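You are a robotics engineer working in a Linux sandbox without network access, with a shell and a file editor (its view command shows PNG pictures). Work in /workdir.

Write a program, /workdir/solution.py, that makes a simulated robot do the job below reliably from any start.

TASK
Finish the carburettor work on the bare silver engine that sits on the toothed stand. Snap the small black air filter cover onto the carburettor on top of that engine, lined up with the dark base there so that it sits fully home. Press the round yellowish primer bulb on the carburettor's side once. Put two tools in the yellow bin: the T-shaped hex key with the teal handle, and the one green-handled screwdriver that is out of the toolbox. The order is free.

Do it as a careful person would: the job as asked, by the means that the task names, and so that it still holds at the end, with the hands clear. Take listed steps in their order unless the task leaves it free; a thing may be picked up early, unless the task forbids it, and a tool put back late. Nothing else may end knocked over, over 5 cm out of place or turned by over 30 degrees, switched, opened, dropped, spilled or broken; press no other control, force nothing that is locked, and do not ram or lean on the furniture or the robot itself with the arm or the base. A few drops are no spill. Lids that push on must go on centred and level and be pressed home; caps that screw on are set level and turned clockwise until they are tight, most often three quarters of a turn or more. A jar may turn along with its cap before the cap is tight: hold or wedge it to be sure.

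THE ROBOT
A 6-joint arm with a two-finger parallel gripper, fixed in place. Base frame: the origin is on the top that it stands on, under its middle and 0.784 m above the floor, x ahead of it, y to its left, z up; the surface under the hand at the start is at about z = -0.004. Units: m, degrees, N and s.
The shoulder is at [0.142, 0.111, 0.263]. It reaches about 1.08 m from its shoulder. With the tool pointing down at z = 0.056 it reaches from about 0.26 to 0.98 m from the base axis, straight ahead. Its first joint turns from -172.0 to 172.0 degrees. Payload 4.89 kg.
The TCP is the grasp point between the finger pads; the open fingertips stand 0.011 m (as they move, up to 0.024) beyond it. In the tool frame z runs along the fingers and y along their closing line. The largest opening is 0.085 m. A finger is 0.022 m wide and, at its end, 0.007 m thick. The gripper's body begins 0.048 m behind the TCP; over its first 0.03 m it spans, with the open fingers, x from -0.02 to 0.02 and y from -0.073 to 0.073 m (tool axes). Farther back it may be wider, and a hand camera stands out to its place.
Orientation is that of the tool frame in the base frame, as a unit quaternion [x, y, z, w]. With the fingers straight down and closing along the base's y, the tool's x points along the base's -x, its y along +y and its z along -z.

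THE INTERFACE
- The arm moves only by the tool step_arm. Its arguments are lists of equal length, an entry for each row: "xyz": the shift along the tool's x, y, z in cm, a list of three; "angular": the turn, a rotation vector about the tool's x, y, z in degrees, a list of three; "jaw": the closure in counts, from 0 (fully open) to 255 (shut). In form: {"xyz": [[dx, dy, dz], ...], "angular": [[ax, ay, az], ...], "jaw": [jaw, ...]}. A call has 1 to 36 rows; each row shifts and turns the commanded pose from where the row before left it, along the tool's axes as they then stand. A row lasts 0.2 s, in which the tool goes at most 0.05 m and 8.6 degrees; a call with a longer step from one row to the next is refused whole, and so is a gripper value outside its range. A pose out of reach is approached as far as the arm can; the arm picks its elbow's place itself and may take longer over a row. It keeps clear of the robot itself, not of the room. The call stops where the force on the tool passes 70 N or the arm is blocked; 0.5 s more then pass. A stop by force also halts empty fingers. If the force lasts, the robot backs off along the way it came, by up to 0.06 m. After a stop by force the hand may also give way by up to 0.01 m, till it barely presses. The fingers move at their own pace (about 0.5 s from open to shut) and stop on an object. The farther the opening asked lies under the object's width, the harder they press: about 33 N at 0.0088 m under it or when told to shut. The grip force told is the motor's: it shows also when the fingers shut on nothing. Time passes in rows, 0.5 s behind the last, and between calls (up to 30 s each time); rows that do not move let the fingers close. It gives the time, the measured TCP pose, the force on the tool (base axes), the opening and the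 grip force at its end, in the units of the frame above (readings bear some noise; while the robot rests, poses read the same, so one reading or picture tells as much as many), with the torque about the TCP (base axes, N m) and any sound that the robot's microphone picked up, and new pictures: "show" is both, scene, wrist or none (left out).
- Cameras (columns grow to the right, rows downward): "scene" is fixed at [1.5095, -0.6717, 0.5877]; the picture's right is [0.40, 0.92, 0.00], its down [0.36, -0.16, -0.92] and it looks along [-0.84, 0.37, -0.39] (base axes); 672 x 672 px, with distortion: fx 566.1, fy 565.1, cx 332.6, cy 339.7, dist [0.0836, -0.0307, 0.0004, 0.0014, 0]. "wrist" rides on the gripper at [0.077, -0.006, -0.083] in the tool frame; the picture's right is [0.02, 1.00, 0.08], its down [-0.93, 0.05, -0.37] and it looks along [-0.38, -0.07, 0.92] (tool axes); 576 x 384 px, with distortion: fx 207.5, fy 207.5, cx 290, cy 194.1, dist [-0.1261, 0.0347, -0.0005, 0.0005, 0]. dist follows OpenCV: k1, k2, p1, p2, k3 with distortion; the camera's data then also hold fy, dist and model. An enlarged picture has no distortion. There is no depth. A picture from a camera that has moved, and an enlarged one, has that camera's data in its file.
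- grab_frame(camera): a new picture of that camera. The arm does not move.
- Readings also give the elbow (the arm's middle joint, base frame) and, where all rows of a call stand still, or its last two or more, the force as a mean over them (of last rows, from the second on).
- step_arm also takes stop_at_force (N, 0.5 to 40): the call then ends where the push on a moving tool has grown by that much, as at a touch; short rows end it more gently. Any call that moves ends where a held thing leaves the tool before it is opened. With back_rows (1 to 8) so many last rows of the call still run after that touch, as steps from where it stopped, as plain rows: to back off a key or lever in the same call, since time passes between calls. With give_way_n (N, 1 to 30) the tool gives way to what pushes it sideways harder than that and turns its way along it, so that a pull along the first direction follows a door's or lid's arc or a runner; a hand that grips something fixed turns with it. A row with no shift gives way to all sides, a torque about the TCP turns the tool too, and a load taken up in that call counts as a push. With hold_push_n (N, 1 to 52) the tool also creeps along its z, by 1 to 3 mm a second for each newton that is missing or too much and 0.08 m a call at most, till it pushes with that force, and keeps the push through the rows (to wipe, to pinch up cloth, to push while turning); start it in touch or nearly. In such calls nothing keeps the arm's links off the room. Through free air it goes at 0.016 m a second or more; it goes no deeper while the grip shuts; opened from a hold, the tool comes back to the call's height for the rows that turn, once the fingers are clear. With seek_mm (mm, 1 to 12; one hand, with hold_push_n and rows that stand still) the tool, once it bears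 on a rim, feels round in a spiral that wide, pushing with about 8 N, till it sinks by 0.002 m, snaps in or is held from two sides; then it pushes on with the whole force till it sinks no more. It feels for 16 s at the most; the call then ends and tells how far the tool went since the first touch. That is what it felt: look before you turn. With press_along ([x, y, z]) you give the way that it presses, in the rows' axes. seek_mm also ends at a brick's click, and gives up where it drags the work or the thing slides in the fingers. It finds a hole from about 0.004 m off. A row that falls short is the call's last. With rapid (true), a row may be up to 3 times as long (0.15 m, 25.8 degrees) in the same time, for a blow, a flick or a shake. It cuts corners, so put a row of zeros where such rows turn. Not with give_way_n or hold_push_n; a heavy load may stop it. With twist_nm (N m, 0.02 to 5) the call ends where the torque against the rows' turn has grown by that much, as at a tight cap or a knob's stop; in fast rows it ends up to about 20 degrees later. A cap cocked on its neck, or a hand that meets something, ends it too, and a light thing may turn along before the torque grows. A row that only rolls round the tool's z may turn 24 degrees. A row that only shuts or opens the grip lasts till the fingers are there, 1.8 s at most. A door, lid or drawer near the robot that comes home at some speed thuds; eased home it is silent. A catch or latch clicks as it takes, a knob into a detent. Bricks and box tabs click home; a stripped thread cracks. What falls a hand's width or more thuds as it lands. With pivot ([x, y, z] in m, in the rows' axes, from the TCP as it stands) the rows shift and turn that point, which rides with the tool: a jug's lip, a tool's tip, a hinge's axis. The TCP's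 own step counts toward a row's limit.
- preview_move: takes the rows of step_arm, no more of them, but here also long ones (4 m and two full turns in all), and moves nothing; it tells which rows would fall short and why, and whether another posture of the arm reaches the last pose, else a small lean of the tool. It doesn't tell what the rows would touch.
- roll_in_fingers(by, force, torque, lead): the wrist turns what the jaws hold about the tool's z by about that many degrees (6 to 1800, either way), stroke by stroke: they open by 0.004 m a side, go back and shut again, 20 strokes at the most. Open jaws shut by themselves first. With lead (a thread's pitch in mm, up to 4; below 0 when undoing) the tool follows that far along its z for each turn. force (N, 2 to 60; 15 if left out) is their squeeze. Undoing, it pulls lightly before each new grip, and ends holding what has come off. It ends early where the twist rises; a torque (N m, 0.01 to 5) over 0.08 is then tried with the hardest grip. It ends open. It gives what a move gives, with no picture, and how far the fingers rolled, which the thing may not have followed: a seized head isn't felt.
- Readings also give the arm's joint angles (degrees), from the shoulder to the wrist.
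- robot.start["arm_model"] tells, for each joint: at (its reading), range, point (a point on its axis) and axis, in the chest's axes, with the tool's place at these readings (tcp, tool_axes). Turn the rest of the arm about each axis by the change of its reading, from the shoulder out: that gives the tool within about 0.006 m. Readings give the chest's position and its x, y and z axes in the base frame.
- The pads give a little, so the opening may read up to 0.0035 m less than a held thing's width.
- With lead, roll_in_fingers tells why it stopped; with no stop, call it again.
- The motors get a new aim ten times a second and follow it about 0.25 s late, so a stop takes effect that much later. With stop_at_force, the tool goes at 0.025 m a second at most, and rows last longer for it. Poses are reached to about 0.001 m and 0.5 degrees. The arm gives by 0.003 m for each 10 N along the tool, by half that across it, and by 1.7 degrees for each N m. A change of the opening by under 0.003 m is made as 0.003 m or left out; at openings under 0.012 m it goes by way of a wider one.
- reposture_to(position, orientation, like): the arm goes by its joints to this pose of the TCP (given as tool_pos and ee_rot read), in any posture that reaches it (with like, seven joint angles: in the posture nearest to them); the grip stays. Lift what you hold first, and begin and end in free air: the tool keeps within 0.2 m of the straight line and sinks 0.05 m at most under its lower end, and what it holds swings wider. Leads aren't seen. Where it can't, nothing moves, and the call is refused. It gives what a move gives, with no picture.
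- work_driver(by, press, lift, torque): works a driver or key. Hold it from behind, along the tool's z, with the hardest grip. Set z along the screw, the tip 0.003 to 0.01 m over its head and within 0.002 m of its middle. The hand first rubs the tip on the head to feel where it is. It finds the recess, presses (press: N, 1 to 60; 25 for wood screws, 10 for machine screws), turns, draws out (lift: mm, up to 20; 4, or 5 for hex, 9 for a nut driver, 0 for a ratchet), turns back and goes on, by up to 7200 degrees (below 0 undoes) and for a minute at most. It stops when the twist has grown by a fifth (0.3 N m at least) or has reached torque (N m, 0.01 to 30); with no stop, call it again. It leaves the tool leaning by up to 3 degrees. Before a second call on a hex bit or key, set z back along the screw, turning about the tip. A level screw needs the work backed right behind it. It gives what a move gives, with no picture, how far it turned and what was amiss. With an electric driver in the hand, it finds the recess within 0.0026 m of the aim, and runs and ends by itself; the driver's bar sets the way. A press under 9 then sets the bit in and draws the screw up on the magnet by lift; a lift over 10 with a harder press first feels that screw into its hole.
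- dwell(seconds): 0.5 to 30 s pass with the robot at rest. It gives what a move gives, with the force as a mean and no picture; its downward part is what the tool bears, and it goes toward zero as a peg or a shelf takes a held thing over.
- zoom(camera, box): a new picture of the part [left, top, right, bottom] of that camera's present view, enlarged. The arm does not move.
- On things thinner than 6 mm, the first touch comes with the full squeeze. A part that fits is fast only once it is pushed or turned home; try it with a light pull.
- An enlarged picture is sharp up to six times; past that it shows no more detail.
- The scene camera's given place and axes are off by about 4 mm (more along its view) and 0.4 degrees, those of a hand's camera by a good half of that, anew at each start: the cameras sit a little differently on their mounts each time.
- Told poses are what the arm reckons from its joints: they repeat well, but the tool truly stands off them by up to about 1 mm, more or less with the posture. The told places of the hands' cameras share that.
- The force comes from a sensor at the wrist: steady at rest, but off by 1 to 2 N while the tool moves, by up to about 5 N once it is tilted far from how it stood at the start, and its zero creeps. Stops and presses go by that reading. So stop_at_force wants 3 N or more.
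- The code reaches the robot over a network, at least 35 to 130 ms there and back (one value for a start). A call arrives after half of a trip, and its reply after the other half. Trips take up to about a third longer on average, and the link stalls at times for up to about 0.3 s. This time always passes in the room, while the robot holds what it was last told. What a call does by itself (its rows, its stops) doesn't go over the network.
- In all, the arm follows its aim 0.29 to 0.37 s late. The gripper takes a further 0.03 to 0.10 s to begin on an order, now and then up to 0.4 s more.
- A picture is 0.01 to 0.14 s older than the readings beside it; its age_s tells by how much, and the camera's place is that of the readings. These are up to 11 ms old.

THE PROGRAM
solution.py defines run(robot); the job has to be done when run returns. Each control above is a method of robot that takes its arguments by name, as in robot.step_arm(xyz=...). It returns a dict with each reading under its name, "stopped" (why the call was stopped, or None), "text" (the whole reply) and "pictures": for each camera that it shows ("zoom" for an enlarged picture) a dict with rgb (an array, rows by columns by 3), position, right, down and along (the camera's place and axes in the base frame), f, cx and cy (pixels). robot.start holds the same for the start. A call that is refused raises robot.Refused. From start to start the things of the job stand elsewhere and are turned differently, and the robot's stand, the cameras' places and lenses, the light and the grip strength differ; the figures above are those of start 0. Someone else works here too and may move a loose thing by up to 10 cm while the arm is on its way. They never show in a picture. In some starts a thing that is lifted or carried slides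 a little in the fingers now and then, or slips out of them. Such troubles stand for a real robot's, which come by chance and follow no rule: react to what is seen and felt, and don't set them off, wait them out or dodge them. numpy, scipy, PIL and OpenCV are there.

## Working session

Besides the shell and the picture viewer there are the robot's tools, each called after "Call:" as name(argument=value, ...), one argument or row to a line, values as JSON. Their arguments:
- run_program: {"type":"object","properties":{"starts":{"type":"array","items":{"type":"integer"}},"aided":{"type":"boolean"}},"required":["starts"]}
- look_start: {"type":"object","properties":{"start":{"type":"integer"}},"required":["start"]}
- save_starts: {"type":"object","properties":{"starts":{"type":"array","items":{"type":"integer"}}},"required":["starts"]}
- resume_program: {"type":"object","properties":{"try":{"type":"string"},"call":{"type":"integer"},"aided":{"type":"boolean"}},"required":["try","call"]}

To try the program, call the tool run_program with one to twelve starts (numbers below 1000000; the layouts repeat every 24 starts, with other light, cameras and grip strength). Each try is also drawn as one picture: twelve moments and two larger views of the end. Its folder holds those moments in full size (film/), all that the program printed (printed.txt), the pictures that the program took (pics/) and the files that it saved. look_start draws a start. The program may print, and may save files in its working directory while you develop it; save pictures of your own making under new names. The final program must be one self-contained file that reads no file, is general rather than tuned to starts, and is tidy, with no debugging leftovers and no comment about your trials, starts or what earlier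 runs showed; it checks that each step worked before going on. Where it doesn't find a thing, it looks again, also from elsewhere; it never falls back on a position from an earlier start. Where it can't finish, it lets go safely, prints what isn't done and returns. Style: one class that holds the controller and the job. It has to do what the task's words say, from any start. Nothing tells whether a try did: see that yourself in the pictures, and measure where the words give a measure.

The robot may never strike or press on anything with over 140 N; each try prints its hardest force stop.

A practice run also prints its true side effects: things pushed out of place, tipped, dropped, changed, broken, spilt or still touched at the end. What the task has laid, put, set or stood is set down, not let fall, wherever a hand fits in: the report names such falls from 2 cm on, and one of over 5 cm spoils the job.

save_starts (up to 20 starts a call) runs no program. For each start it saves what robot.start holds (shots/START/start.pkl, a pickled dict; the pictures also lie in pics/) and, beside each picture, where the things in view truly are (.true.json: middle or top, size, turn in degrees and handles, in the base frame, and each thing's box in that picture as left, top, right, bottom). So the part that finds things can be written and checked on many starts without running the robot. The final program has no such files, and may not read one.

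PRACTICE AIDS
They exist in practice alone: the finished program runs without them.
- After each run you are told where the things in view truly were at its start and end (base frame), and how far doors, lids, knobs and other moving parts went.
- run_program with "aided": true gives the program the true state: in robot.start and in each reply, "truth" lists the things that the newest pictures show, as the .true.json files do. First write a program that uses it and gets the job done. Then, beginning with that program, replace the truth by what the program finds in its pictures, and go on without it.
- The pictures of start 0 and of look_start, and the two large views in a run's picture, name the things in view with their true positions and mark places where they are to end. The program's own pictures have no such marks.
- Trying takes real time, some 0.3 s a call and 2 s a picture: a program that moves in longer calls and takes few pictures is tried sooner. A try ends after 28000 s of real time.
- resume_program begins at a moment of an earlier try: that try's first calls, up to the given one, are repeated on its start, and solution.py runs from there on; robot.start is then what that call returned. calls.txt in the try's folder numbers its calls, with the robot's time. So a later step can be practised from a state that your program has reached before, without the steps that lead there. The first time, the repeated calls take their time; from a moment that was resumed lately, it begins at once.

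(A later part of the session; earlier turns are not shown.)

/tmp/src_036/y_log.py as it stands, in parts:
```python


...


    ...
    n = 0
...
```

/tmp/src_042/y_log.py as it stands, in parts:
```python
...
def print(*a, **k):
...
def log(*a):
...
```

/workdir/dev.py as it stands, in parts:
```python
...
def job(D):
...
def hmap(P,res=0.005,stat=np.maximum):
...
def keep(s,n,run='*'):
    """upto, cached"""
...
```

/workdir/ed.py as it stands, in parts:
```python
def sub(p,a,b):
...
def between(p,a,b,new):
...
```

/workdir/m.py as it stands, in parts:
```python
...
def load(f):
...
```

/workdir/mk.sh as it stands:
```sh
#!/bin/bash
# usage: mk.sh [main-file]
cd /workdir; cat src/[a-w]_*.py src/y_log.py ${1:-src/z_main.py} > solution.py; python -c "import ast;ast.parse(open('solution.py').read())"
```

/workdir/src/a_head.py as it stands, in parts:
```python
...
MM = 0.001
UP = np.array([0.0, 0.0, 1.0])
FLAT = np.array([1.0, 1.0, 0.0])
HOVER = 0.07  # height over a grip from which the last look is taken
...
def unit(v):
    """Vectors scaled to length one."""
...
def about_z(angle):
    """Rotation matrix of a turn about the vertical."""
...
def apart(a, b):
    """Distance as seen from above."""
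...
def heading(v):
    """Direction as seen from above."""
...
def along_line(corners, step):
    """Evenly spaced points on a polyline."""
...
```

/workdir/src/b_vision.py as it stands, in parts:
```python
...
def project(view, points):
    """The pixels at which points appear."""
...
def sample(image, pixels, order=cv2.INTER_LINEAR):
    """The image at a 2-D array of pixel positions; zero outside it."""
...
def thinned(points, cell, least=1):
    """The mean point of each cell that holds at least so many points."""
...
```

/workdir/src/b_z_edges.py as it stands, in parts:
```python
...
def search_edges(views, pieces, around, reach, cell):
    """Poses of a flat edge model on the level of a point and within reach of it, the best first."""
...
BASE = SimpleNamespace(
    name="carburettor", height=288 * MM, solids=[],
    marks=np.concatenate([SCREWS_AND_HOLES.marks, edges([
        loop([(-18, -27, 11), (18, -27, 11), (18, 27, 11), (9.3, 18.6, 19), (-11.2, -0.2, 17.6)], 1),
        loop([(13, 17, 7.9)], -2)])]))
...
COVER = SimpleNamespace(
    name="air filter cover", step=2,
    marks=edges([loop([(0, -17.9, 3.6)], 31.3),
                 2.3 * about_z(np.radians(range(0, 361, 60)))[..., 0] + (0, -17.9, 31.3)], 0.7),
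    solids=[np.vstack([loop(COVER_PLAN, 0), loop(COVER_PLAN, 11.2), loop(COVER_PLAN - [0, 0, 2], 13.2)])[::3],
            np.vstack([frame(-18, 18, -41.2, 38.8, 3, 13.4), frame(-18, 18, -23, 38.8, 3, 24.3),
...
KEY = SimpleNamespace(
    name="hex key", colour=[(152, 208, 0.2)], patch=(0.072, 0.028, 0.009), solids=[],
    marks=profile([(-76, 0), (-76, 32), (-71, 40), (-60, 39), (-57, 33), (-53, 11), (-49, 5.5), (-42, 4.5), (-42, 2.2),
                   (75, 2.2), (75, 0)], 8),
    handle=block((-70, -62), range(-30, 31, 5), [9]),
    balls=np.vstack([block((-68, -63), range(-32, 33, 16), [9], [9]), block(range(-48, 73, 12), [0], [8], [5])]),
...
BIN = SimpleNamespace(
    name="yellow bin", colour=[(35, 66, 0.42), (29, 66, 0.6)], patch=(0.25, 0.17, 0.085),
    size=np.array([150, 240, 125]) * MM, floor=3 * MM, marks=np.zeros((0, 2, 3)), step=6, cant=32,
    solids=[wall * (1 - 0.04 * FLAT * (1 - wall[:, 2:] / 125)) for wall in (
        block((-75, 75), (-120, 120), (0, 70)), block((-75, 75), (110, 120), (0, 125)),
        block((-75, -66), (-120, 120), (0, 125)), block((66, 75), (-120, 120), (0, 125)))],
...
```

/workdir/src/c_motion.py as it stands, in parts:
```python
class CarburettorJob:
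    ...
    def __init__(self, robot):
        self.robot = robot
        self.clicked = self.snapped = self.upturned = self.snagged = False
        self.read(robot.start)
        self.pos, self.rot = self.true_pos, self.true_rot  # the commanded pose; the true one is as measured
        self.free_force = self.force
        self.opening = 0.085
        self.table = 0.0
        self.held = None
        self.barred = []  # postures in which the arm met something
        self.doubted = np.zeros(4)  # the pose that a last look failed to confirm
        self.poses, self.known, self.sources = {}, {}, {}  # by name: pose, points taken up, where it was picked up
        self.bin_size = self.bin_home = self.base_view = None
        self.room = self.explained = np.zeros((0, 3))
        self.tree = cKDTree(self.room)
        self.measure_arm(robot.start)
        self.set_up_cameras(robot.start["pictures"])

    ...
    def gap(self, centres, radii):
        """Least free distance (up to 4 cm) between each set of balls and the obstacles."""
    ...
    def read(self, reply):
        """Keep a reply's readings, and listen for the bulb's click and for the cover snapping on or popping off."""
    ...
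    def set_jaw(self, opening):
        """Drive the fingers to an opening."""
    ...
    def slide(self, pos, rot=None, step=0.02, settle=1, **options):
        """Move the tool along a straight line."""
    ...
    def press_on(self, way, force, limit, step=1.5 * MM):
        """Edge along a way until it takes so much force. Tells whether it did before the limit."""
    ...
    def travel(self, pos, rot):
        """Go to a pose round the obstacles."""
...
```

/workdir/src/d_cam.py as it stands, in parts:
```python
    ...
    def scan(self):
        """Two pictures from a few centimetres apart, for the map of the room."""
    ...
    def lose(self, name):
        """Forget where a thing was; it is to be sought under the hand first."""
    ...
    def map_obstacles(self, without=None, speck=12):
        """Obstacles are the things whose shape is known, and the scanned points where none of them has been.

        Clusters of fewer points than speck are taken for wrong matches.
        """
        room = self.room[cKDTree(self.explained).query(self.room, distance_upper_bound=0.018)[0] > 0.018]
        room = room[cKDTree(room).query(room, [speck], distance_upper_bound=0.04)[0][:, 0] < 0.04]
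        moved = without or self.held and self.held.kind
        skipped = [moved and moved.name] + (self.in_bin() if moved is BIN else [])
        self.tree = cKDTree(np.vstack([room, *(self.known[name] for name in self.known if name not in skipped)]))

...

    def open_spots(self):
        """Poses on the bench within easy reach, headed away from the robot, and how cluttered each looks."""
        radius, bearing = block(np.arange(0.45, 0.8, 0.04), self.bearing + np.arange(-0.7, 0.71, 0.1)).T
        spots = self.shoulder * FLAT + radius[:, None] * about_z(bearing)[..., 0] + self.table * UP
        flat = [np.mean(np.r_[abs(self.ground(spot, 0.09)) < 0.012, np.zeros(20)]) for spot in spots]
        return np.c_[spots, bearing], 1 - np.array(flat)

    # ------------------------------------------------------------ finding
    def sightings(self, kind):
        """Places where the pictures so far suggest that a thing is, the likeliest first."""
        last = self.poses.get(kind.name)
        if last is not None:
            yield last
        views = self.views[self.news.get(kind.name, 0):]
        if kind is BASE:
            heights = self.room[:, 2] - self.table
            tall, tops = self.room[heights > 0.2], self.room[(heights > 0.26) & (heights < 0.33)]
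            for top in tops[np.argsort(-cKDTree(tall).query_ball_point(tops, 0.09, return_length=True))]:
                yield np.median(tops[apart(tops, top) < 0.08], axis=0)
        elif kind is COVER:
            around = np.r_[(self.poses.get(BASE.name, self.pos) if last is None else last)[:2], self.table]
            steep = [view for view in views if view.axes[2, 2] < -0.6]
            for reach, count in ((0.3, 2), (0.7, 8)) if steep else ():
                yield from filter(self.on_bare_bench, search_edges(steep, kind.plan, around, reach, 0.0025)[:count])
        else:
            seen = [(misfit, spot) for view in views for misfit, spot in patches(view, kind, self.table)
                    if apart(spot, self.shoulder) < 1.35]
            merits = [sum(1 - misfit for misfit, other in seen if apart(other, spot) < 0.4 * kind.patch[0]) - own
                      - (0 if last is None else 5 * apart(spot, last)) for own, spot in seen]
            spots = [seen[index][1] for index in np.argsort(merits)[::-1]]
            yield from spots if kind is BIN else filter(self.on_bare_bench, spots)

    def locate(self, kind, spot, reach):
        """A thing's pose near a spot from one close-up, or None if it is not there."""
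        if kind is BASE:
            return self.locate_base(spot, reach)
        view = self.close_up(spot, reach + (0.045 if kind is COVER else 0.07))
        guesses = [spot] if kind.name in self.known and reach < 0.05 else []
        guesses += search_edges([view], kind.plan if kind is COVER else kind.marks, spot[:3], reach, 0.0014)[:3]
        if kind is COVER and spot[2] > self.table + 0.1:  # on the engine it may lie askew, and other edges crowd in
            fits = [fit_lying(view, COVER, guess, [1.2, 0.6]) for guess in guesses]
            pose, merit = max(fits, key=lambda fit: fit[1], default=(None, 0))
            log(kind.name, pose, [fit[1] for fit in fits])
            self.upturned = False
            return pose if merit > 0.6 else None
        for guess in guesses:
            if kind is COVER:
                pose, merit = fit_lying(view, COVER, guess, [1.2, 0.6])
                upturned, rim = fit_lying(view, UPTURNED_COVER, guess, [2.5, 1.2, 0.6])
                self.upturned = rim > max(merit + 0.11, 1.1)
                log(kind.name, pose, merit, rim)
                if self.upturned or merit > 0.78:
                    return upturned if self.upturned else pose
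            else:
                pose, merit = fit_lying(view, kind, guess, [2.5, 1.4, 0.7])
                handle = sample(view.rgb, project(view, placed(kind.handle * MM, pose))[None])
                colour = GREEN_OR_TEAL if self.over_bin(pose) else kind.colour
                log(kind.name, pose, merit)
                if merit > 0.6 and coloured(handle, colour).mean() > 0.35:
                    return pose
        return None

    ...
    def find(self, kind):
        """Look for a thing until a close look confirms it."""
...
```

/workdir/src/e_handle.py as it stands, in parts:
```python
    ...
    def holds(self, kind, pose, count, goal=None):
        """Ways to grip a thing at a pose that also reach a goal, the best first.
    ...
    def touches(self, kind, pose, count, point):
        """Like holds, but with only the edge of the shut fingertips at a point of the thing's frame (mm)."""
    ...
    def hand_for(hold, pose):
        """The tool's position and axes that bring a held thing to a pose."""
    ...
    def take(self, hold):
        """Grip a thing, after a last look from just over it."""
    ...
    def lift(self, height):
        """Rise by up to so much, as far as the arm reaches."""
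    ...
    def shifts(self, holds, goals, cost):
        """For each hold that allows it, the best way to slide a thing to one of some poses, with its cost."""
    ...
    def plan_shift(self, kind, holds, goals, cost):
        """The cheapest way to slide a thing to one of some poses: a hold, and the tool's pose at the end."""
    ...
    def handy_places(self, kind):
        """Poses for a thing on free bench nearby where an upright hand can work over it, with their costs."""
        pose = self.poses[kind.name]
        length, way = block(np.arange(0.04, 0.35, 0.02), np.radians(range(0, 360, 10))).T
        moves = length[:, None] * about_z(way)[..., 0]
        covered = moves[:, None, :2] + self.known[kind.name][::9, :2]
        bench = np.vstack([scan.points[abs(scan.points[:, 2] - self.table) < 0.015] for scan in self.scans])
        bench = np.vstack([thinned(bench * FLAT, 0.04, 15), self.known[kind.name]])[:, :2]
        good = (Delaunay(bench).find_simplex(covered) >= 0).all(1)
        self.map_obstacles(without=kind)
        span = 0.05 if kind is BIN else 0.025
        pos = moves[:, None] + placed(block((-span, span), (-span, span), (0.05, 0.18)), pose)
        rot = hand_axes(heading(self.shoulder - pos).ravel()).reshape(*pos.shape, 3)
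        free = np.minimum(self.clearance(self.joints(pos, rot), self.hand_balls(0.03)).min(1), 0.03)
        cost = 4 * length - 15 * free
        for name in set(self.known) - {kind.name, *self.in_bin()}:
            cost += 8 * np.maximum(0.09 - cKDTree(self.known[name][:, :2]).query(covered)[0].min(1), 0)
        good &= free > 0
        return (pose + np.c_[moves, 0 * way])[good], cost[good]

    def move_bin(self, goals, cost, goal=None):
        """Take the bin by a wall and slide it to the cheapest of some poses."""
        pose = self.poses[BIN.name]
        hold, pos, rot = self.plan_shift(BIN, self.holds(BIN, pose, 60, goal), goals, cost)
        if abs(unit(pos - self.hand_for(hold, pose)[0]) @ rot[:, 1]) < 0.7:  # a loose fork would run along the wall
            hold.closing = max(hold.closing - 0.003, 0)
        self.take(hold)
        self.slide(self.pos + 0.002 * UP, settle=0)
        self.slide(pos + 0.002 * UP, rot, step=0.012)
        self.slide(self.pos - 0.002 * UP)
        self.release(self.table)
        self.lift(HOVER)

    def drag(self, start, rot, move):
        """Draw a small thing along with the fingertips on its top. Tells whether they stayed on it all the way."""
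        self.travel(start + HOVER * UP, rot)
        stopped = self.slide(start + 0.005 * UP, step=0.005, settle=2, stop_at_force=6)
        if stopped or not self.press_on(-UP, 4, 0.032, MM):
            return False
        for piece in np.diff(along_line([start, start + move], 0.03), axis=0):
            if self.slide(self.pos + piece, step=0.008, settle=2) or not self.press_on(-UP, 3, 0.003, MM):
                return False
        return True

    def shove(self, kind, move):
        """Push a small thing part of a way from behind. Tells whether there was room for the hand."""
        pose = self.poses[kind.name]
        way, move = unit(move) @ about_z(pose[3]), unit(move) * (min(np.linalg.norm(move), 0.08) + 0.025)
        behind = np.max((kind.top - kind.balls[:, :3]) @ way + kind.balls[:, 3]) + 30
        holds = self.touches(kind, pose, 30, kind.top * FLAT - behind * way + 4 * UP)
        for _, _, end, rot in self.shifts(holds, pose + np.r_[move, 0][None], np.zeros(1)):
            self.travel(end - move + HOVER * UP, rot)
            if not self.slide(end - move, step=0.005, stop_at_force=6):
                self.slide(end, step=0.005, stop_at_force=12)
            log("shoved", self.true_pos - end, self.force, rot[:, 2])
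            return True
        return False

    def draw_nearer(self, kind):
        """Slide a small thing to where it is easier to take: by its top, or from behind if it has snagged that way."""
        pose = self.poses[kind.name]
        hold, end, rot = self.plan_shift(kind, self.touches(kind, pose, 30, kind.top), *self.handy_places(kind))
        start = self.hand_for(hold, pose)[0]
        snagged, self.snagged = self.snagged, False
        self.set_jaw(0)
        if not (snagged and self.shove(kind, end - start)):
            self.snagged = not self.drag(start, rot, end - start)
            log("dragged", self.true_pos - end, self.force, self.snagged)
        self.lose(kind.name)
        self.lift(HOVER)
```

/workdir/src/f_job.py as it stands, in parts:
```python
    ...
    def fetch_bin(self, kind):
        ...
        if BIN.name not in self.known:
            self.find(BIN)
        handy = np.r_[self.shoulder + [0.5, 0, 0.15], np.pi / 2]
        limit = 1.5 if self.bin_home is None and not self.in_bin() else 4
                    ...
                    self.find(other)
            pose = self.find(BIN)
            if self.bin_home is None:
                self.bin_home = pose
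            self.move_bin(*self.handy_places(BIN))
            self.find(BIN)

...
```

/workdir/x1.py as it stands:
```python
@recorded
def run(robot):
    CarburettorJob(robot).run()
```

View /workdir/runs/047_start143/film.png

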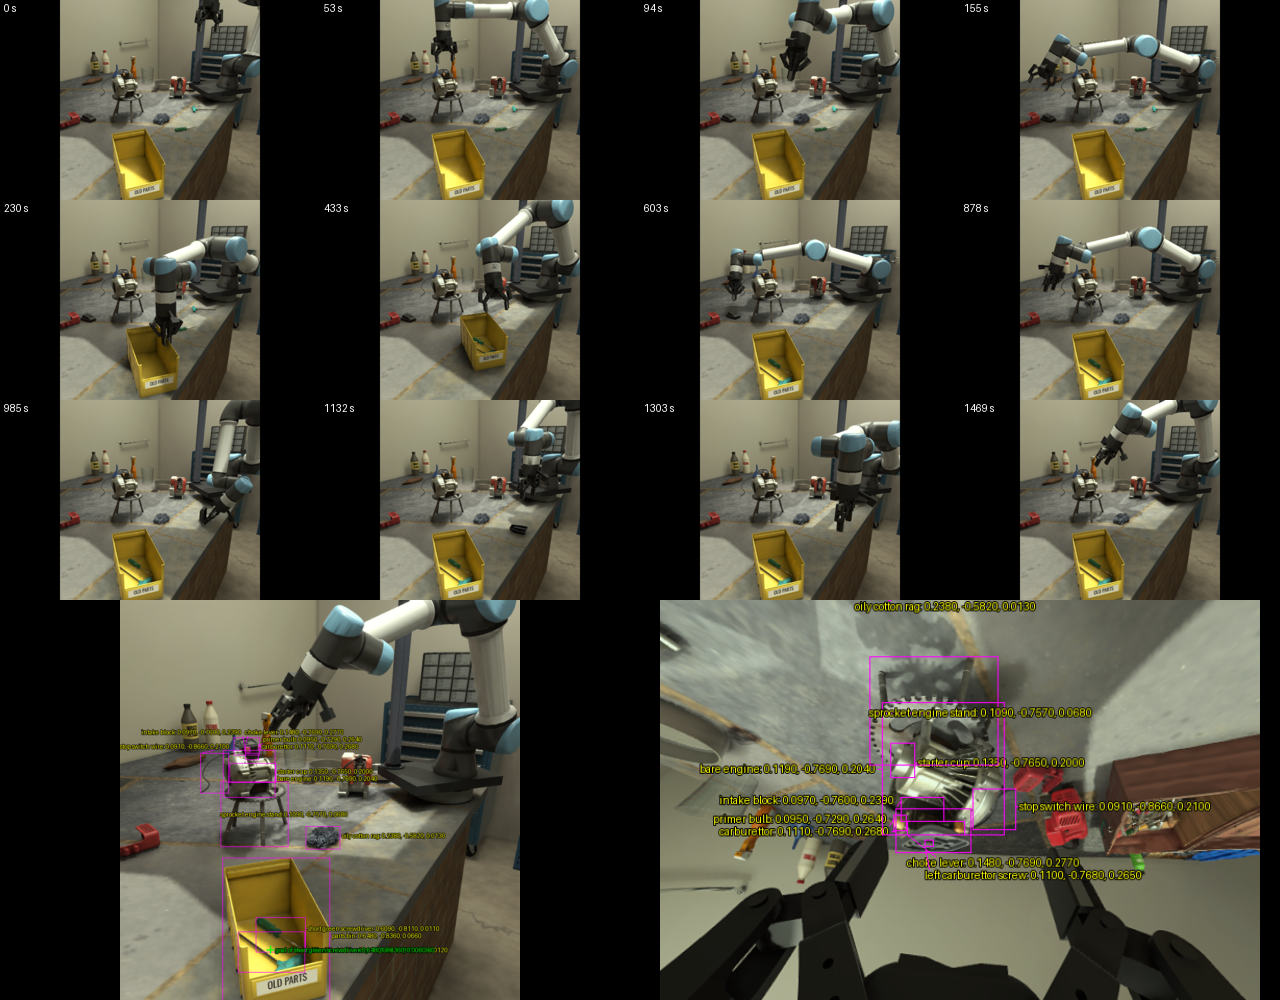

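```bash
cd /workdir && cp -r src /tmp/src_047 && python - <<'EOF'
exec(open('dev.py').read())
import json
for s in range(24):
    f=glob.glob(f'shots/{s}/pics/*scene*.true.json')
    if not f: continue
    T=json.load(open(f[0])); T=T if isinstance(T,list) else T.get('things',T)
    T={t['name']:np.array(t['centre']) for t in T}
    S=pickle.load(open(f'shots/{s}/start.pkl','rb')); j=job({'start':S})
    e=T.get('carburettor'); 
    print(s,j.shoulder[:2].round(2),*(f"{k} {apart(T[n],j.shoulder):.2f}/{apart(T[n],e):.2f}" if n in T and e is not None else k+' -' for k,n in dict(eng='carburettor',cov='air filter cover',key='four millimetre tee hex key',drv='short green screwdriver',bin='parts bin').items()))
for s,n in ((138,73),(138,160),(114,64)):
    j=keep(s,n,'047')
    room = j.room[cKDTree(j.explained).query(j.room, distance_upper_bound=0.018)[0] > 0.018]
    room = room[cKDTree(room).query(room, [12], distance_upper_bound=0.04)[0][:, 0] < 0.04]
    near=apart(room,j.shoulder)<0.42; half=room-(room[:,2:]-j.table)/2*UP; ok=cKDTree(room).query(half)[0]<0.04
    print(s,n,'dropped',thinned(room[near&~ok],0.15).round(2).tolist(),'kept high',thinned(room[near&ok&(room[:,2]>0.15)],0.15).round(2).tolist())
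EOF
```

```text
0 [0.06 0.  ] eng 0.47/0.00 cov - key 0.81/0.51 drv 0.63/0.22 bin 0.96/0.49
1 [ 0.06 -0.  ] eng 0.44/0.00 cov - key 0.74/0.45 drv 0.82/0.39 bin 0.84/0.41
2 [ 0.06 -0.  ] eng 0.47/0.00 cov - key 0.71/0.34 drv 0.94/0.47 bin 0.98/0.55
3 [0.06 0.  ] eng 0.79/0.00 cov - key 1.00/0.41 drv 0.66/0.34 bin 0.36/0.50
4 [ 0.06 -0.  ] eng 0.43/0.00 cov - key 0.75/0.49 drv 0.82/0.38 bin 0.92/0.51
5 [0.06 0.  ] eng 0.67/0.00 cov - key 0.91/0.53 drv 0.57/0.19 bin 0.44/0.43
6 [0.06 0.  ] eng 0.46/0.00 cov - key 0.76/0.52 drv 0.64/0.22 bin 0.97/0.51
7 [0.06 0.  ] eng 0.46/0.00 cov - key 0.61/0.35 drv 0.83/0.40 bin 0.95/0.52
8 [ 0.06 -0.  ] eng 0.60/0.00 cov - key 0.92/0.55 drv 0.61/0.37 bin 0.33/0.39
9 [ 0.06 -0.  ] eng 0.50/0.00 cov - key 0.78/0.55 drv 0.82/0.38 bin 0.88/0.39
10 [ 0.06 -0.  ] eng 0.71/0.00 cov - key 1.07/0.51 drv 0.50/0.27 bin 0.50/0.37
11 [ 0.06 -0.  ] eng 0.50/0.00 cov - key 0.77/0.47 drv 0.89/0.40 bin 0.97/0.48
12 [0.06 0.  ] eng 0.82/0.00 cov - key 0.99/0.47 drv 0.80/0.30 bin 0.38/0.55
13 [0.06 0.  ] eng 0.88/0.00 cov - key 1.01/0.48 drv 0.68/0.44 bin 0.46/0.54
14 [0.06 0.  ] eng 0.49/0.00 cov - key 0.61/0.28 drv 0.78/0.34 bin 0.84/0.35
15 [0.06 0.  ] eng 0.85/0.00 cov - key 1.00/0.46 drv 0.78/0.35 bin 0.45/0.50
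16 [0.06 0.  ] eng 0.41/0.00 cov - key 0.43/0.33 drv 0.60/0.30 bin 0.72/0.31
17 [ 0.06 -0.  ] eng 0.87/0.00 cov - key 1.02/0.36 drv 0.74/0.37 bin 0.34/0.54
18 [0.06 0.  ] eng 0.86/0.00 cov - key 1.11/0.44 drv 0.74/0.22 bin 0.33/0.54
19 [0.06 0.  ] eng 0.84/0.00 cov - key 0.96/0.41 drv 0.72/0.43 bin 0.40/0.53
20 [0.06 0.  ] eng 0.82/0.00 cov - key 0.90/0.41 drv 0.72/0.16 bin 0.57/0.42
21 [ 0.06 -0.  ] eng 0.50/0.00 cov - key 0.71/0.38 drv 0.71/0.21 bin 1.00/0.52
22 [ 0.06 -0.  ] eng 0.48/0.00 cov - key 0.68/0.36 drv 0.84/0.40 bin 1.05/0.60
23 [0.06 0.  ] eng 0.77/0.00 cov - key 0.29/0.51 drv 0.58/0.39 bin 1.02/0.54
138 73 dropped [[-0.05, -0.16, 0.1], [-0.01, -0.04, 0.12], [0.13, -0.16, 0.09], [0.1, -0.21, 0.29], [0.09, -0.21, 0.31], [0.03, -0.07, 0.1], [0.11, -0.15, 0.3], [0.15, -0.17, 0.1], [0.19, -0.16, 0.24], [0.44, 0.06, 0.08], [0.47, -0.01, 0.13], [0.47, 0.02, 0.14]] kept high [[-0.07, -0.18, 0.23], [0.13, -0.17, 0.29], [0.04, -0.05, 0.18], [0.17, -0.17, 0.26], [0.45, -0.07, 0.16], [0.48, 0.04, 0.15]]
138 160 dropped [[-0.01, -0.03, 0.12], [-0.01, 0.0, 0.12], [0.1, -0.21, 0.29], [0.1, -0.21, 0.31], [0.03, -0.07, 0.1], [0.11, -0.15, 0.3], [0.44, 0.06, 0.08], [0.47, -0.01, 0.13], [0.47, 0.02, 0.14]] kept high [[-0.07, -0.18, 0.23], [0.13, -0.17, 0.29], [0.04, -0.05, 0.18], [0.17, -0.17, 0.27], [0.45, -0.07, 0.16], [0.48, 0.04, 0.15]]
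114 64 dropped [[-0.02, -0.2, 0.1], [-0.1, -0.06, 0.09], [-0.11, 0.05, 0.1], [0.02, -0.21, 0.1], [0.09, -0.1, 0.09], [0.16, -0.07, 0.1], [0.19, -0.13, 0.23], [0.17, 0.02, 0.1], [0.42, 0.11, 0.09], [0.42, 0.16, 0.09], [0.47, -0.01, 0.14], [0.46, 0.07, 0.11], [0.47, 0.02, 0.15]] kept high [[-0.07, -0.18, 0.21], [-0.06, -0.13, 0.2], [0.01, -0.04, 0.17], [0.44, -0.06, 0.16], [0.47, 0.03, 0.15]]
```

```bash
cd /workdir && cat ed.py && python - <<'EOF'
exec(open('dev.py').read())
j=keep(143,258,'047')
pose=j.poses[COVER.name]; print(pose, j.poses[BASE.name])
print('holds',len(j.holds(COVER,pose,5)))
H=j.touches(COVER,pose,30,COVER.top)
for h in H[:30:3]: print((about_z(pose[3])@h.rot.T)[:,2].round(2),round(h.cost,2))
G,c=j.handy_places(COVER)
ang=np.degrees(heading(G[:,:3]-pose[:3])).round()
for a in np.unique(ang):
    m=ang==a; j.map_obstacles(COVER)
    P=list(j.shifts(H,G[m],c[m]))
    print(a,apart(G[m],pose).min().round(2),c[m].min().round(2),len(P),P and round(min(p[0] for p in P),2))
cv2.imwrite('v/a.png',cv2.resize(hmap(np.vstack([s.points for s in j.scans])),None,fx=2.5,fy=2.5,interpolation=0))
EOF
```

```text
def sub(p,a,b):
    import glob
    p=glob.glob(f'/workdir/src/{p}*')[0] if not p.endswith('.py') else p
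    s=open(p).read(); assert s.count(a)>=1,(p,a); open(p,'w').write(s.replace(a,b))
def between(p,a,b,new):
    import glob
    p=glob.glob(f'/workdir/src/{p}*')[0]
    s=open(p).read(); i=s.index(a); k=s.index(b,i+1) if b else len(s); open(p,'w').write(s[:i]+new+s[k:])
[ 0.0461 -0.956  -0.0012  1.9823] [ 0.1149 -0.7736  0.2871  1.6378]
holds 0
[ 0.45 -0.22 -0.87] 0.52
[ 0.67 -0.33 -0.67] 0.84
[ 0.65 -0.48 -0.59] 0.94
[ 0.78 -0.39 -0.5 ] 1.05
130.0 0.16 0.87 12 1.39
140.0 0.16 0.41 12 0.94
150.0 0.22 0.43 12 0.95
```

View /workdir/v/a.png

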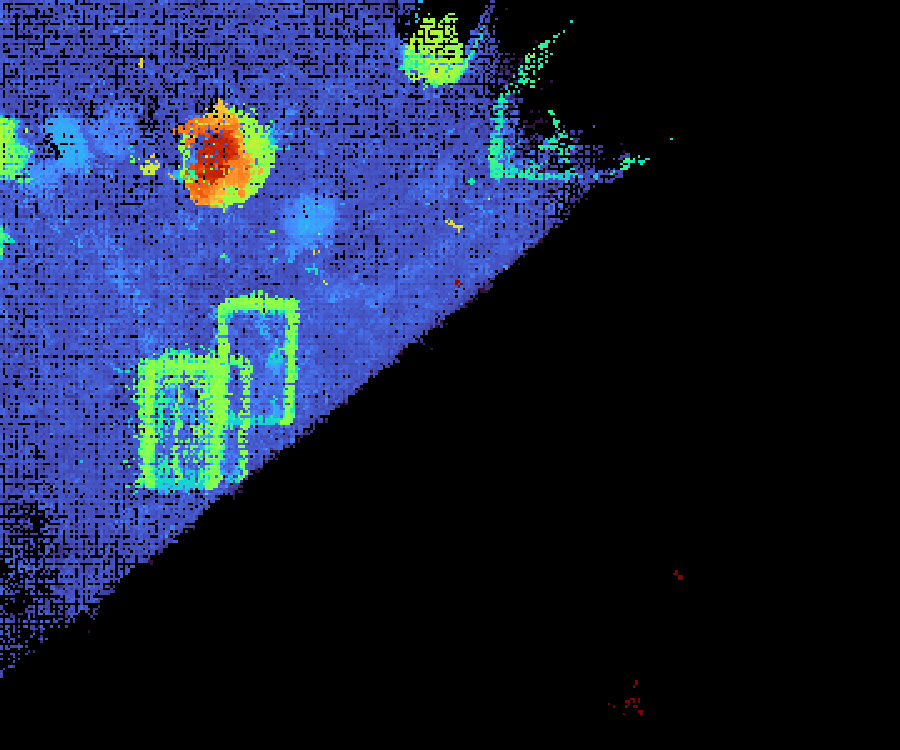

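```bash
cd /workdir && python - <<'EOF'
import glob,re,numpy as np
out={}
for f in sorted(glob.glob('runs/*/log.txt')):
    if int(f[5:8])<37: continue
    s=int(re.search(r'start(\d+)',f)[1]); t=open(f).read()
    b=re.search(r'base \[(.*?)\]',t)
    if not b: continue
    b=np.array(b[1].split(),float); seen=[]
    for m in re.finditer(r'\[(\d+)\] air filter cover \[(.*?)\] (\S+) (\S+)\n',t):
        if m[1] not in seen: seen.append(m[1])
        try:
            if float(m[3])>0.95:
                p=np.array(m[2].split(),float); out.setdefault(s%24,[]).append(f"{np.hypot(*(p-b)[:2]):.2f}/{len(seen)}"); break
        except ValueError: pass
for k in sorted(out): print(k,*out[k])
EOF
```

```text
0 0.21/1 0.21/1
1 0.21/1 0.21/1 0.21/1
2 0.20/1 0.20/1
3 0.20/1 0.20/1
4 0.21/1 0.22/1
5 0.21/1 0.20/1
6 0.20/1 0.21/1 0.20/1
7 0.20/1 0.20/1 0.20/1
8 0.21/1 0.21/1
9 0.20/1 0.21/1 0.21/1
10 0.20/1 0.20/1 0.20/1
11 0.20/1
12 0.20/1 0.20/1 0.21/1
13 0.21/1 0.21/1
14 0.22/1
15 0.20/1 0.20/1
16 0.21/1
17 0.21/1 0.21/1
18 0.21/1 0.21/1
19 0.20/1 0.20/1
20 0.20/1 0.20/1 0.20/1 0.20/1 0.20/1
21 0.21/1 0.20/1
22 0.21/1 0.20/1 0.21/1 0.20/1
23 0.22/1 0.22/1 0.21/2 0.22/1 0.21/1 0.21/5 0.21/20
```

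```bash
cd /workdir && python - <<'EOF'
from ed import *
# blind spots
sub('d_','''            for reach, count in ((0.3, 2), (0.7, 8)) if steep else ():
                yield from filter(self.on_bare_bench, search_edges(steep, kind.plan, around, reach, 0.0025)[:count])
''','''            for reach, count in ((0.3, 2), (0.7, 8)) if steep else ():
                yield from filter(self.on_bare_bench, search_edges(steep, kind.plan, around, reach, 0.0025)[:count])
                yield from self.blind_spots(steep, around)
''')
sub('d_','''    def locate(self, kind, spot, reach):''','''    def blind_spots(self, views, around):
        """Places on the bench round a spot that none of the views shows well."""
        spots = around + 0.2 * about_z(np.radians(range(0, 360, 45)))[..., 0]
        blind = self.gap(spots[:, None] + 0.1 * UP, 0.02) > 0
        for view in views:
            framed = sample(view.open, project(view, spots)[None], cv2.INTER_NEAREST)[0] > 0
            clear = self.gap(np.linspace(spots, view.pos, 20, axis=1)[:, 4:], 0.02) > 0
            blind &= ~(framed & clear & (apart(spots, view.pos) < 0.25) & (view.pos[2] < self.table + 0.5))
        return spots[blind]

    def locate(self, kind, spot, reach):''')
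# phantoms
sub('d_','''        Clusters of fewer points than speck are taken for wrong matches.
        """
        room = self.room[cKDTree(self.explained).query(self.room, distance_upper_bound=0.018)[0] > 0.018]
''','''        Clusters of fewer points than speck are taken for wrong matches; what is over the robot's stand is the robot.
        """
        room = self.room[(apart(self.room, self.shoulder) > 0.27) | (self.room[:, 2] < self.table + 0.14)]
        room = room[cKDTree(self.explained).query(room, distance_upper_bound=0.018)[0] > 0.018]
''')
# bench edge
sub('d_','''    def open_spots(self):
        """Poses on the bench within easy reach, headed away from the robot, and how cluttered each looks."""
''','''    def on_bench(self, points, sure):
        """Which points are within the outline of the scanned bench and of some places that surely are on it."""
        level = np.vstack([scan.points[abs(scan.points[:, 2] - self.table) < 0.015] for scan in self.scans])
        return Delaunay(np.vstack([thinned(level * FLAT, 0.04, 15), sure])[:, :2]).find_simplex(points[..., :2]) >= 0

    def open_spots(self):
        """Poses on the bench in easy reach, headed away from the robot, and how near each is to clutter or an edge."""
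''')
sub('d_','''        return np.c_[spots, bearing], 1 - np.array(flat)
''','''        inland = self.on_bench(spots[:, None] + 0.2 * about_z(np.arange(0, 6.2, 0.4))[..., 0], self.shoulder).mean(1)
        return np.c_[spots, bearing], 2 - inland - flat
''')
sub('e_','''        bench = np.vstack([scan.points[abs(scan.points[:, 2] - self.table) < 0.015] for scan in self.scans])
        bench = np.vstack([thinned(bench * FLAT, 0.04, 15), self.known[kind.name]])[:, :2]
        good = (Delaunay(bench).find_simplex(covered) >= 0).all(1)
''','')
sub('e_','''        good &= free > 0
''','''        good = (free > 0) & self.on_bench(covered, self.known[kind.name]).all(1)
''')
# bin home
sub('f_','''            pose = self.find(BIN)
            if self.bin_home is None:
                self.bin_home = pose
            self.move_bin''','''            self.find(BIN)
            self.move_bin''')
sub('e_','''        self.take(hold)
        self.slide(self.pos + 0.002 * UP, settle=0)
''','''        self.take(hold)
        if self.bin_home is None:
            self.bin_home = pose
        self.slide(self.pos + 0.002 * UP, settle=0)
''')
between('e_','    def drag(self',None,'''    def drag(self, start, rot, move):
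        """Draw a small thing along with the fingertips on its top, for as long as they stay on it."""
        self.travel(start + HOVER * UP, rot)
        stopped = self.slide(start + 0.005 * UP, step=0.005, settle=2, stop_at_force=6)
        if not stopped and self.press_on(-UP, 4, 0.032, MM):
            for piece in np.diff(along_line([start, start + move], 0.03), axis=0):
                if self.slide(self.pos + piece, step=0.008, settle=2) or not self.press_on(-UP, 3, 0.003, MM):
                    break

    def hook(self, kind, move):
        """Pull a small thing part of a way, from as far behind it as the fingers get. Tells whether they got there."""
        pose = self.poses[kind.name]
        way, move = unit(move) @ about_z(pose[3]), unit(move) * (min(np.linalg.norm(move), 0.08) + 0.025)
        rear = np.max((kind.top - kind.balls[:, :3]) @ way + kind.balls[:, 3])
        for beyond, height in ((30, 4), (12, 8), (-4, 14)):
            holds = self.touches(kind, pose, 30, kind.top * FLAT - (rear + beyond) * way + height * UP)
            for _, _, end, rot in self.shifts(holds, pose + np.r_[move, 0][None], np.zeros(1)):
                start = end - move
                self.travel(start + HOVER * UP, rot)
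                if not self.slide(start + 0.026 * UP, step=0.005, settle=2, stop_at_force=6):
                    self.press_on(-UP, 2, 0.025, 2 * MM)
                    log("hooked", beyond, self.true_pos - start, self.force - self.free_force, rot[:, 2])
                    self.slide(self.pos + move, step=0.005, stop_at_force=12)
                log("pulled", self.true_pos - end, self.force - self.free_force)
                return True
        return False

    def draw_nearer(self, kind):
        """Slide a small thing to where it is easier to take."""
        pose = self.poses[kind.name]
        hold, end, rot = self.plan_shift(kind, self.touches(kind, pose, 30, kind.top), *self.handy_places(kind))
        start = self.hand_for(hold, pose)[0]
        self.set_jaw(0)
        if not (kind is COVER and self.hook(kind, end - start)):  # the cover's top is smooth
            self.drag(start, rot, end - start)
            log("dragged", self.true_pos - end, self.force)
        self.lose(kind.name)
        self.lift(HOVER)

''')
sub('c_','self.upturned = self.snagged = False','self.upturned = False')
EOF
python - <<'EOF'
exec(open('dev.py').read())
j=keep(143,236,'047'); pose=j.poses[COVER.name]; kind=COVER
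move=np.array([-0.1839,0.1543,0]); way, move = unit(move) @ about_z(pose[3]), unit(move) * (min(np.linalg.norm(move), 0.08) + 0.025)
rear = np.max((kind.top - kind.balls[:, :3]) @ way + kind.balls[:, 3]); print(way,rear)
for beyond, height in ((30, 4), (12, 8), (-4, 14),(-10,14),(-33,26)):
    H=j.touches(kind, pose, 30, kind.top * FLAT - (rear + beyond) * way + height * UP)
    print(beyond,len(H),len(list(j.shifts(H, pose + np.r_[move, 0][None], np.zeros(1)))),[(about_z(pose[3])@h.rot.T)[:,2].round(2) for h in H[:3]])
s,r=j.open_spots(); print(s[np.argsort(r)[:5]],np.sort(r)[:5])
j=keep(167,93,'047'); around=np.r_[j.poses[BASE.name][:2],j.table]; print(j.blind_spots([v for v in j.views if v.axes[2,2]<-0.6],around))
j=keep(138,73,'047'); print(j.plan_shift(KEY, j.touches(KEY, j.poses[KEY.name], 30, KEY.top), *j.handy_places(KEY))[1])
EOF
```

```text
[0.9619 0.2735 0.    ] 31.19019269946178
30 0 0 []
12 0 0 []
-4 0 0 []
-10 0 0 []
-33 4 4 [array([ 0.67, -0.32, -0.67]), array([ 0.73, -0.35, -0.59]), array([ 0.78, -0.38, -0.5 ])]
[[ 0.0906 -0.489  -0.0012 -1.5081]
 [ 0.0881 -0.4491 -0.0012 -1.5081]
 [-0.1287 -0.5379 -0.0012 -1.9081]
 [ 0.0431 -0.4497 -0.0012 -1.6081]
 [-0.1155 -0.5001 -0.0012 -1.9081]] [0.0383 0.0383 0.0384 0.0413 0.0419]
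[[ 0.2574 -0.6302 -0.0007]
 [ 0.116  -0.5716 -0.0007]
 [-0.0254 -0.6302 -0.0007]
 [-0.084  -0.7716 -0.0007]
 [-0.0254 -0.913  -0.0007]
 [ 0.116  -0.9716 -0.0007]
 [ 0.2574 -0.913  -0.0007]]
[0] shift hex key 12 (np.float64(1.24), array([-0.0417,  0.2364,  0.    ]))
[ 0.009  -0.8016  0.0343]
```

```bash
cd /workdir && for r in 047_start191 045_start95 046_start119 037_start23 041_start71; do echo $r; grep -E "dragged|shoved|air filter cover \[.*\] 1\.[0-9]+ " runs/$r/log.txt | sed 's/air filter cover/cov/' | cut -c1-100 | head -16; done; python - <<'EOF'
exec(open('dev.py').read())
j=keep(143,258,'047'); pose=j.poses[COVER.name]; kind=COVER
move=np.array([-0.1379,0.1157,0]); way, move = unit(move) @ about_z(pose[3]), unit(move) * (min(np.linalg.norm(move), 0.08) + 0.025)
rear = np.max((kind.top - kind.balls[:, :3]) @ way + kind.balls[:, 3]); print(way,rear)
for beyond, height in ((30, 4), (12, 8), (-4, 14),(-10,14),(-33,26)):
    H=j.touches(kind, pose, 30, kind.top * FLAT - (rear + beyond) * way + height * UP)
    print(beyond,len(H),len(list(j.shifts(H, pose + np.r_[move, 0][None], np.zeros(1)))),[(about_z(pose[3])@h.rot.T)[:,2].round(2) for h in H[:3]])
EOF
```

```text
047_start191
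[186] cov [ 0.0775 -0.9825 -0.0022  2.1648] 1.2604 1.1344
[276] cov [ 0.0778 -0.9833 -0.0022  2.1738] 1.3084 0.9382
[293] dragged [ 0.1131 -0.0957 -0.0052] [-0.81  0.34  0.05] True
[300] cov [ 0.0491 -0.9587 -0.0022  1.7557] 1.2593 0.8039
[319] dragged [ 0.0896 -0.0766 -0.0093] [0.05 0.3  0.34] True
[324] cov [ 0.0501 -0.9596 -0.0022  1.7725] 1.1494 0.7813
[338] dragged [ 0.1084 -0.0922 -0.0049] [ 0.41 -0.08 -0.02] True
[345] cov [ 0.0497 -0.9588 -0.0022  1.78  ] 1.1948 0.7937
[364] dragged [ 0.0898 -0.0762 -0.0092] [ 0.31 -0.05 -0.22] True
[371] cov [ 0.0496 -0.9582 -0.0022  1.7893] 1.3001 0.7806
[387] dragged [ 0.1253 -0.1069 -0.0048] [1.5  1.43 3.82] True
[398] cov [ 0.0495 -0.9576 -0.0022  1.8044] 1.3358 0.8225
[413] dragged [ 0.1248 -0.1066 -0.006 ] [0.9  0.24 0.4 ] True
[420] cov [ 0.0497 -0.9579 -0.0022  1.8205] 1.1891 0.9772
[435] dragged [ 0.1253 -0.1068 -0.0049] [0.56 0.16 1.02] True
[442] cov [ 0.0495 -0.9574 -0.0022  1.8293] 1.2025 0.809
045_start95
[79] cov [ 0.0778 -0.9837 -0.0013  2.1694] 1.1887 0.9302
[207] cov [ 0.0778 -0.9835 -0.0013  2.1714] 1.2001 1.0253
[239] cov [ 0.0097 -0.9276 -0.0013  1.6844] 1.1577 0.7538
[279] cov [ 0.0087 -0.929  -0.0013  1.7029] 1.2396 0.8346
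[319] cov [ 0.0093 -0.9277 -0.0013  1.6818] 1.1936 0.7368
[362] cov [ 0.0093 -0.928  -0.0013  1.6818] 1.2093 0.7303
[400] cov [ 0.0085 -0.9294 -0.0013  1.7026] 1.2417 1.0522
[463] cov [ 0.0081 -0.9285 -0.0013  1.6862] 1.1516 0.6516
[520] cov [ 0.0079 -0.9286 -0.0013  1.6893] 1.1506 0.6762
[561] cov [ 0.0088 -0.9295 -0.0013  1.6899] 1.2632 1.1214
[598] cov [ 0.0087 -0.9281 -0.0013  1.6829] 1.2099 0.7252
[634] cov [ 0.0084 -0.9285 -0.0013  1.6824] 1.1937 0.7068
[669] cov [ 0.0081 -0.9287 -0.0013  1.6829] 1.198 0.7155
[708] cov [ 0.0081 -0.9287 -0.0013  1.6821] 1.1931 0.7218
[743] cov [ 0.0079 -0.9289 -0.0013  1.6808] 1.215 0.7102
[772] cov [ 0.0077 -0.9291 -0.0013  1.683 ] 1.1946 0.7368
046_start119
[8] cov [ 0.0778 -0.9843 -0.0004  2.1708] 1.1713 0.8884
[25] dragged [ 0.1164 -0.0971 -0.0061] [-1.63 -2.9   2.61] True
[32] cov [ 0.0466 -0.9552 -0.0004  2.0033] 1.2097 0.8547
[48] dragged [ 0.1102 -0.0631 -0.0055] [-1.01 -1.87  2.09] True
[53] cov [ 0.015  -0.9399 -0.0004  1.9754] 1.0271 0.8277
[57] shoved [ 0.0007 -0.001  -0.0006] [-1.1 -3.1  2.6] [ 0.6632 -0.3353 -0.6691]
[62] cov [-0.05   -0.8898 -0.0004  2.2972] 1.1199 0.69
[65] cov [-0.0511 -0.8897 -0.0004  2.3093] 1.0099 0.4461
[84] cov [-0.067  -0.9043 -0.0004  2.0994] 1.2005 0.836
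[86] cov [-0.0674 -0.9044 -0.0004  2.1184] 1.0914 0.9013
037_start23
[51] cov [ 0.0782 -0.9841 -0.001   2.1688] 1.2791 1.053
[70] cov [-0.0823 -0.8512 -0.001   1.9625] 1.3531 1.1124
[99] cov [ 0.1054 -0.77    0.2889  4.8501] 1.2003 0.7145
[104] cov [ 0.1061 -0.7709  0.2889  4.8274] 1.0317 0.7645
[106] cov [ 0.1062 -0.7699  0.2889  4.8502] 1.0192 0.8396
[127] cov [ 0.1146 -0.7733  0.2889  4.7932] 1.0393 0.7808
041_start71
[81] cov [ 0.0769 -0.9837 -0.0005  2.1691] 1.316 1.0458
[255] cov [ 0.0771 -0.984  -0.0005  2.1708] 1.2876 1.1003
[255] shift cov [0.0139 0.009  0.0472] 1.1491 [ 0.704  -0.5044 -0.5   ] by [-0.1685  0.1414  0.    ]
[271] cov [-0.0776 -0.8541 -0.0005  1.9105] 1.2779 0.6398
[0.8955 0.445  0.    ] 36.5315307972329
30 0 0 []
12 3 3 [array([ 0.72, -0.36, -0.59]), array([ 0.78, -0.39, -0.5 ]), array([ 0.7 , -0.51, -0.5 ])]
-4 7 7 [array([ 0.67, -0.33, -0.67]), array([ 0.72, -0.36, -0.59]), array([ 0.6 , -0.3 , -0.74])]
-10 8 8 [array([ 0.53, -0.26, -0.81]), array([ 0.67, -0.33, -0.67]), array([ 0.6 , -0.3 , -0.74])]
-33 12 12 [array([ 0.45, -0.22, -0.87]), array([ 0.53, -0.26, -0.81]), array([ 0.6 , -0.3 , -0.74])]
```

```bash
cd /workdir && python - <<'EOF'
from ed import *
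sub('d_','''((0.3, 2), (0.7, 8)) if steep''','''((0.3, 1), (0.7, 2), (0.7, 8)) if steep''')
sub('d_','''self.blind_spots(steep, around)
''','''self.blind_spots(steep, around)[:count]
''')
sub('d_','''that none of the views shows well."""''','''that none of the views shows well, the farthest first."""''')
sub('d_','''        return spots[blind]
''','''        return sorted(spots[blind], key=lambda spot: -apart(spot, self.shoulder))
''')
EOF
./mk.sh x1.py
```

```text
(no output)
```

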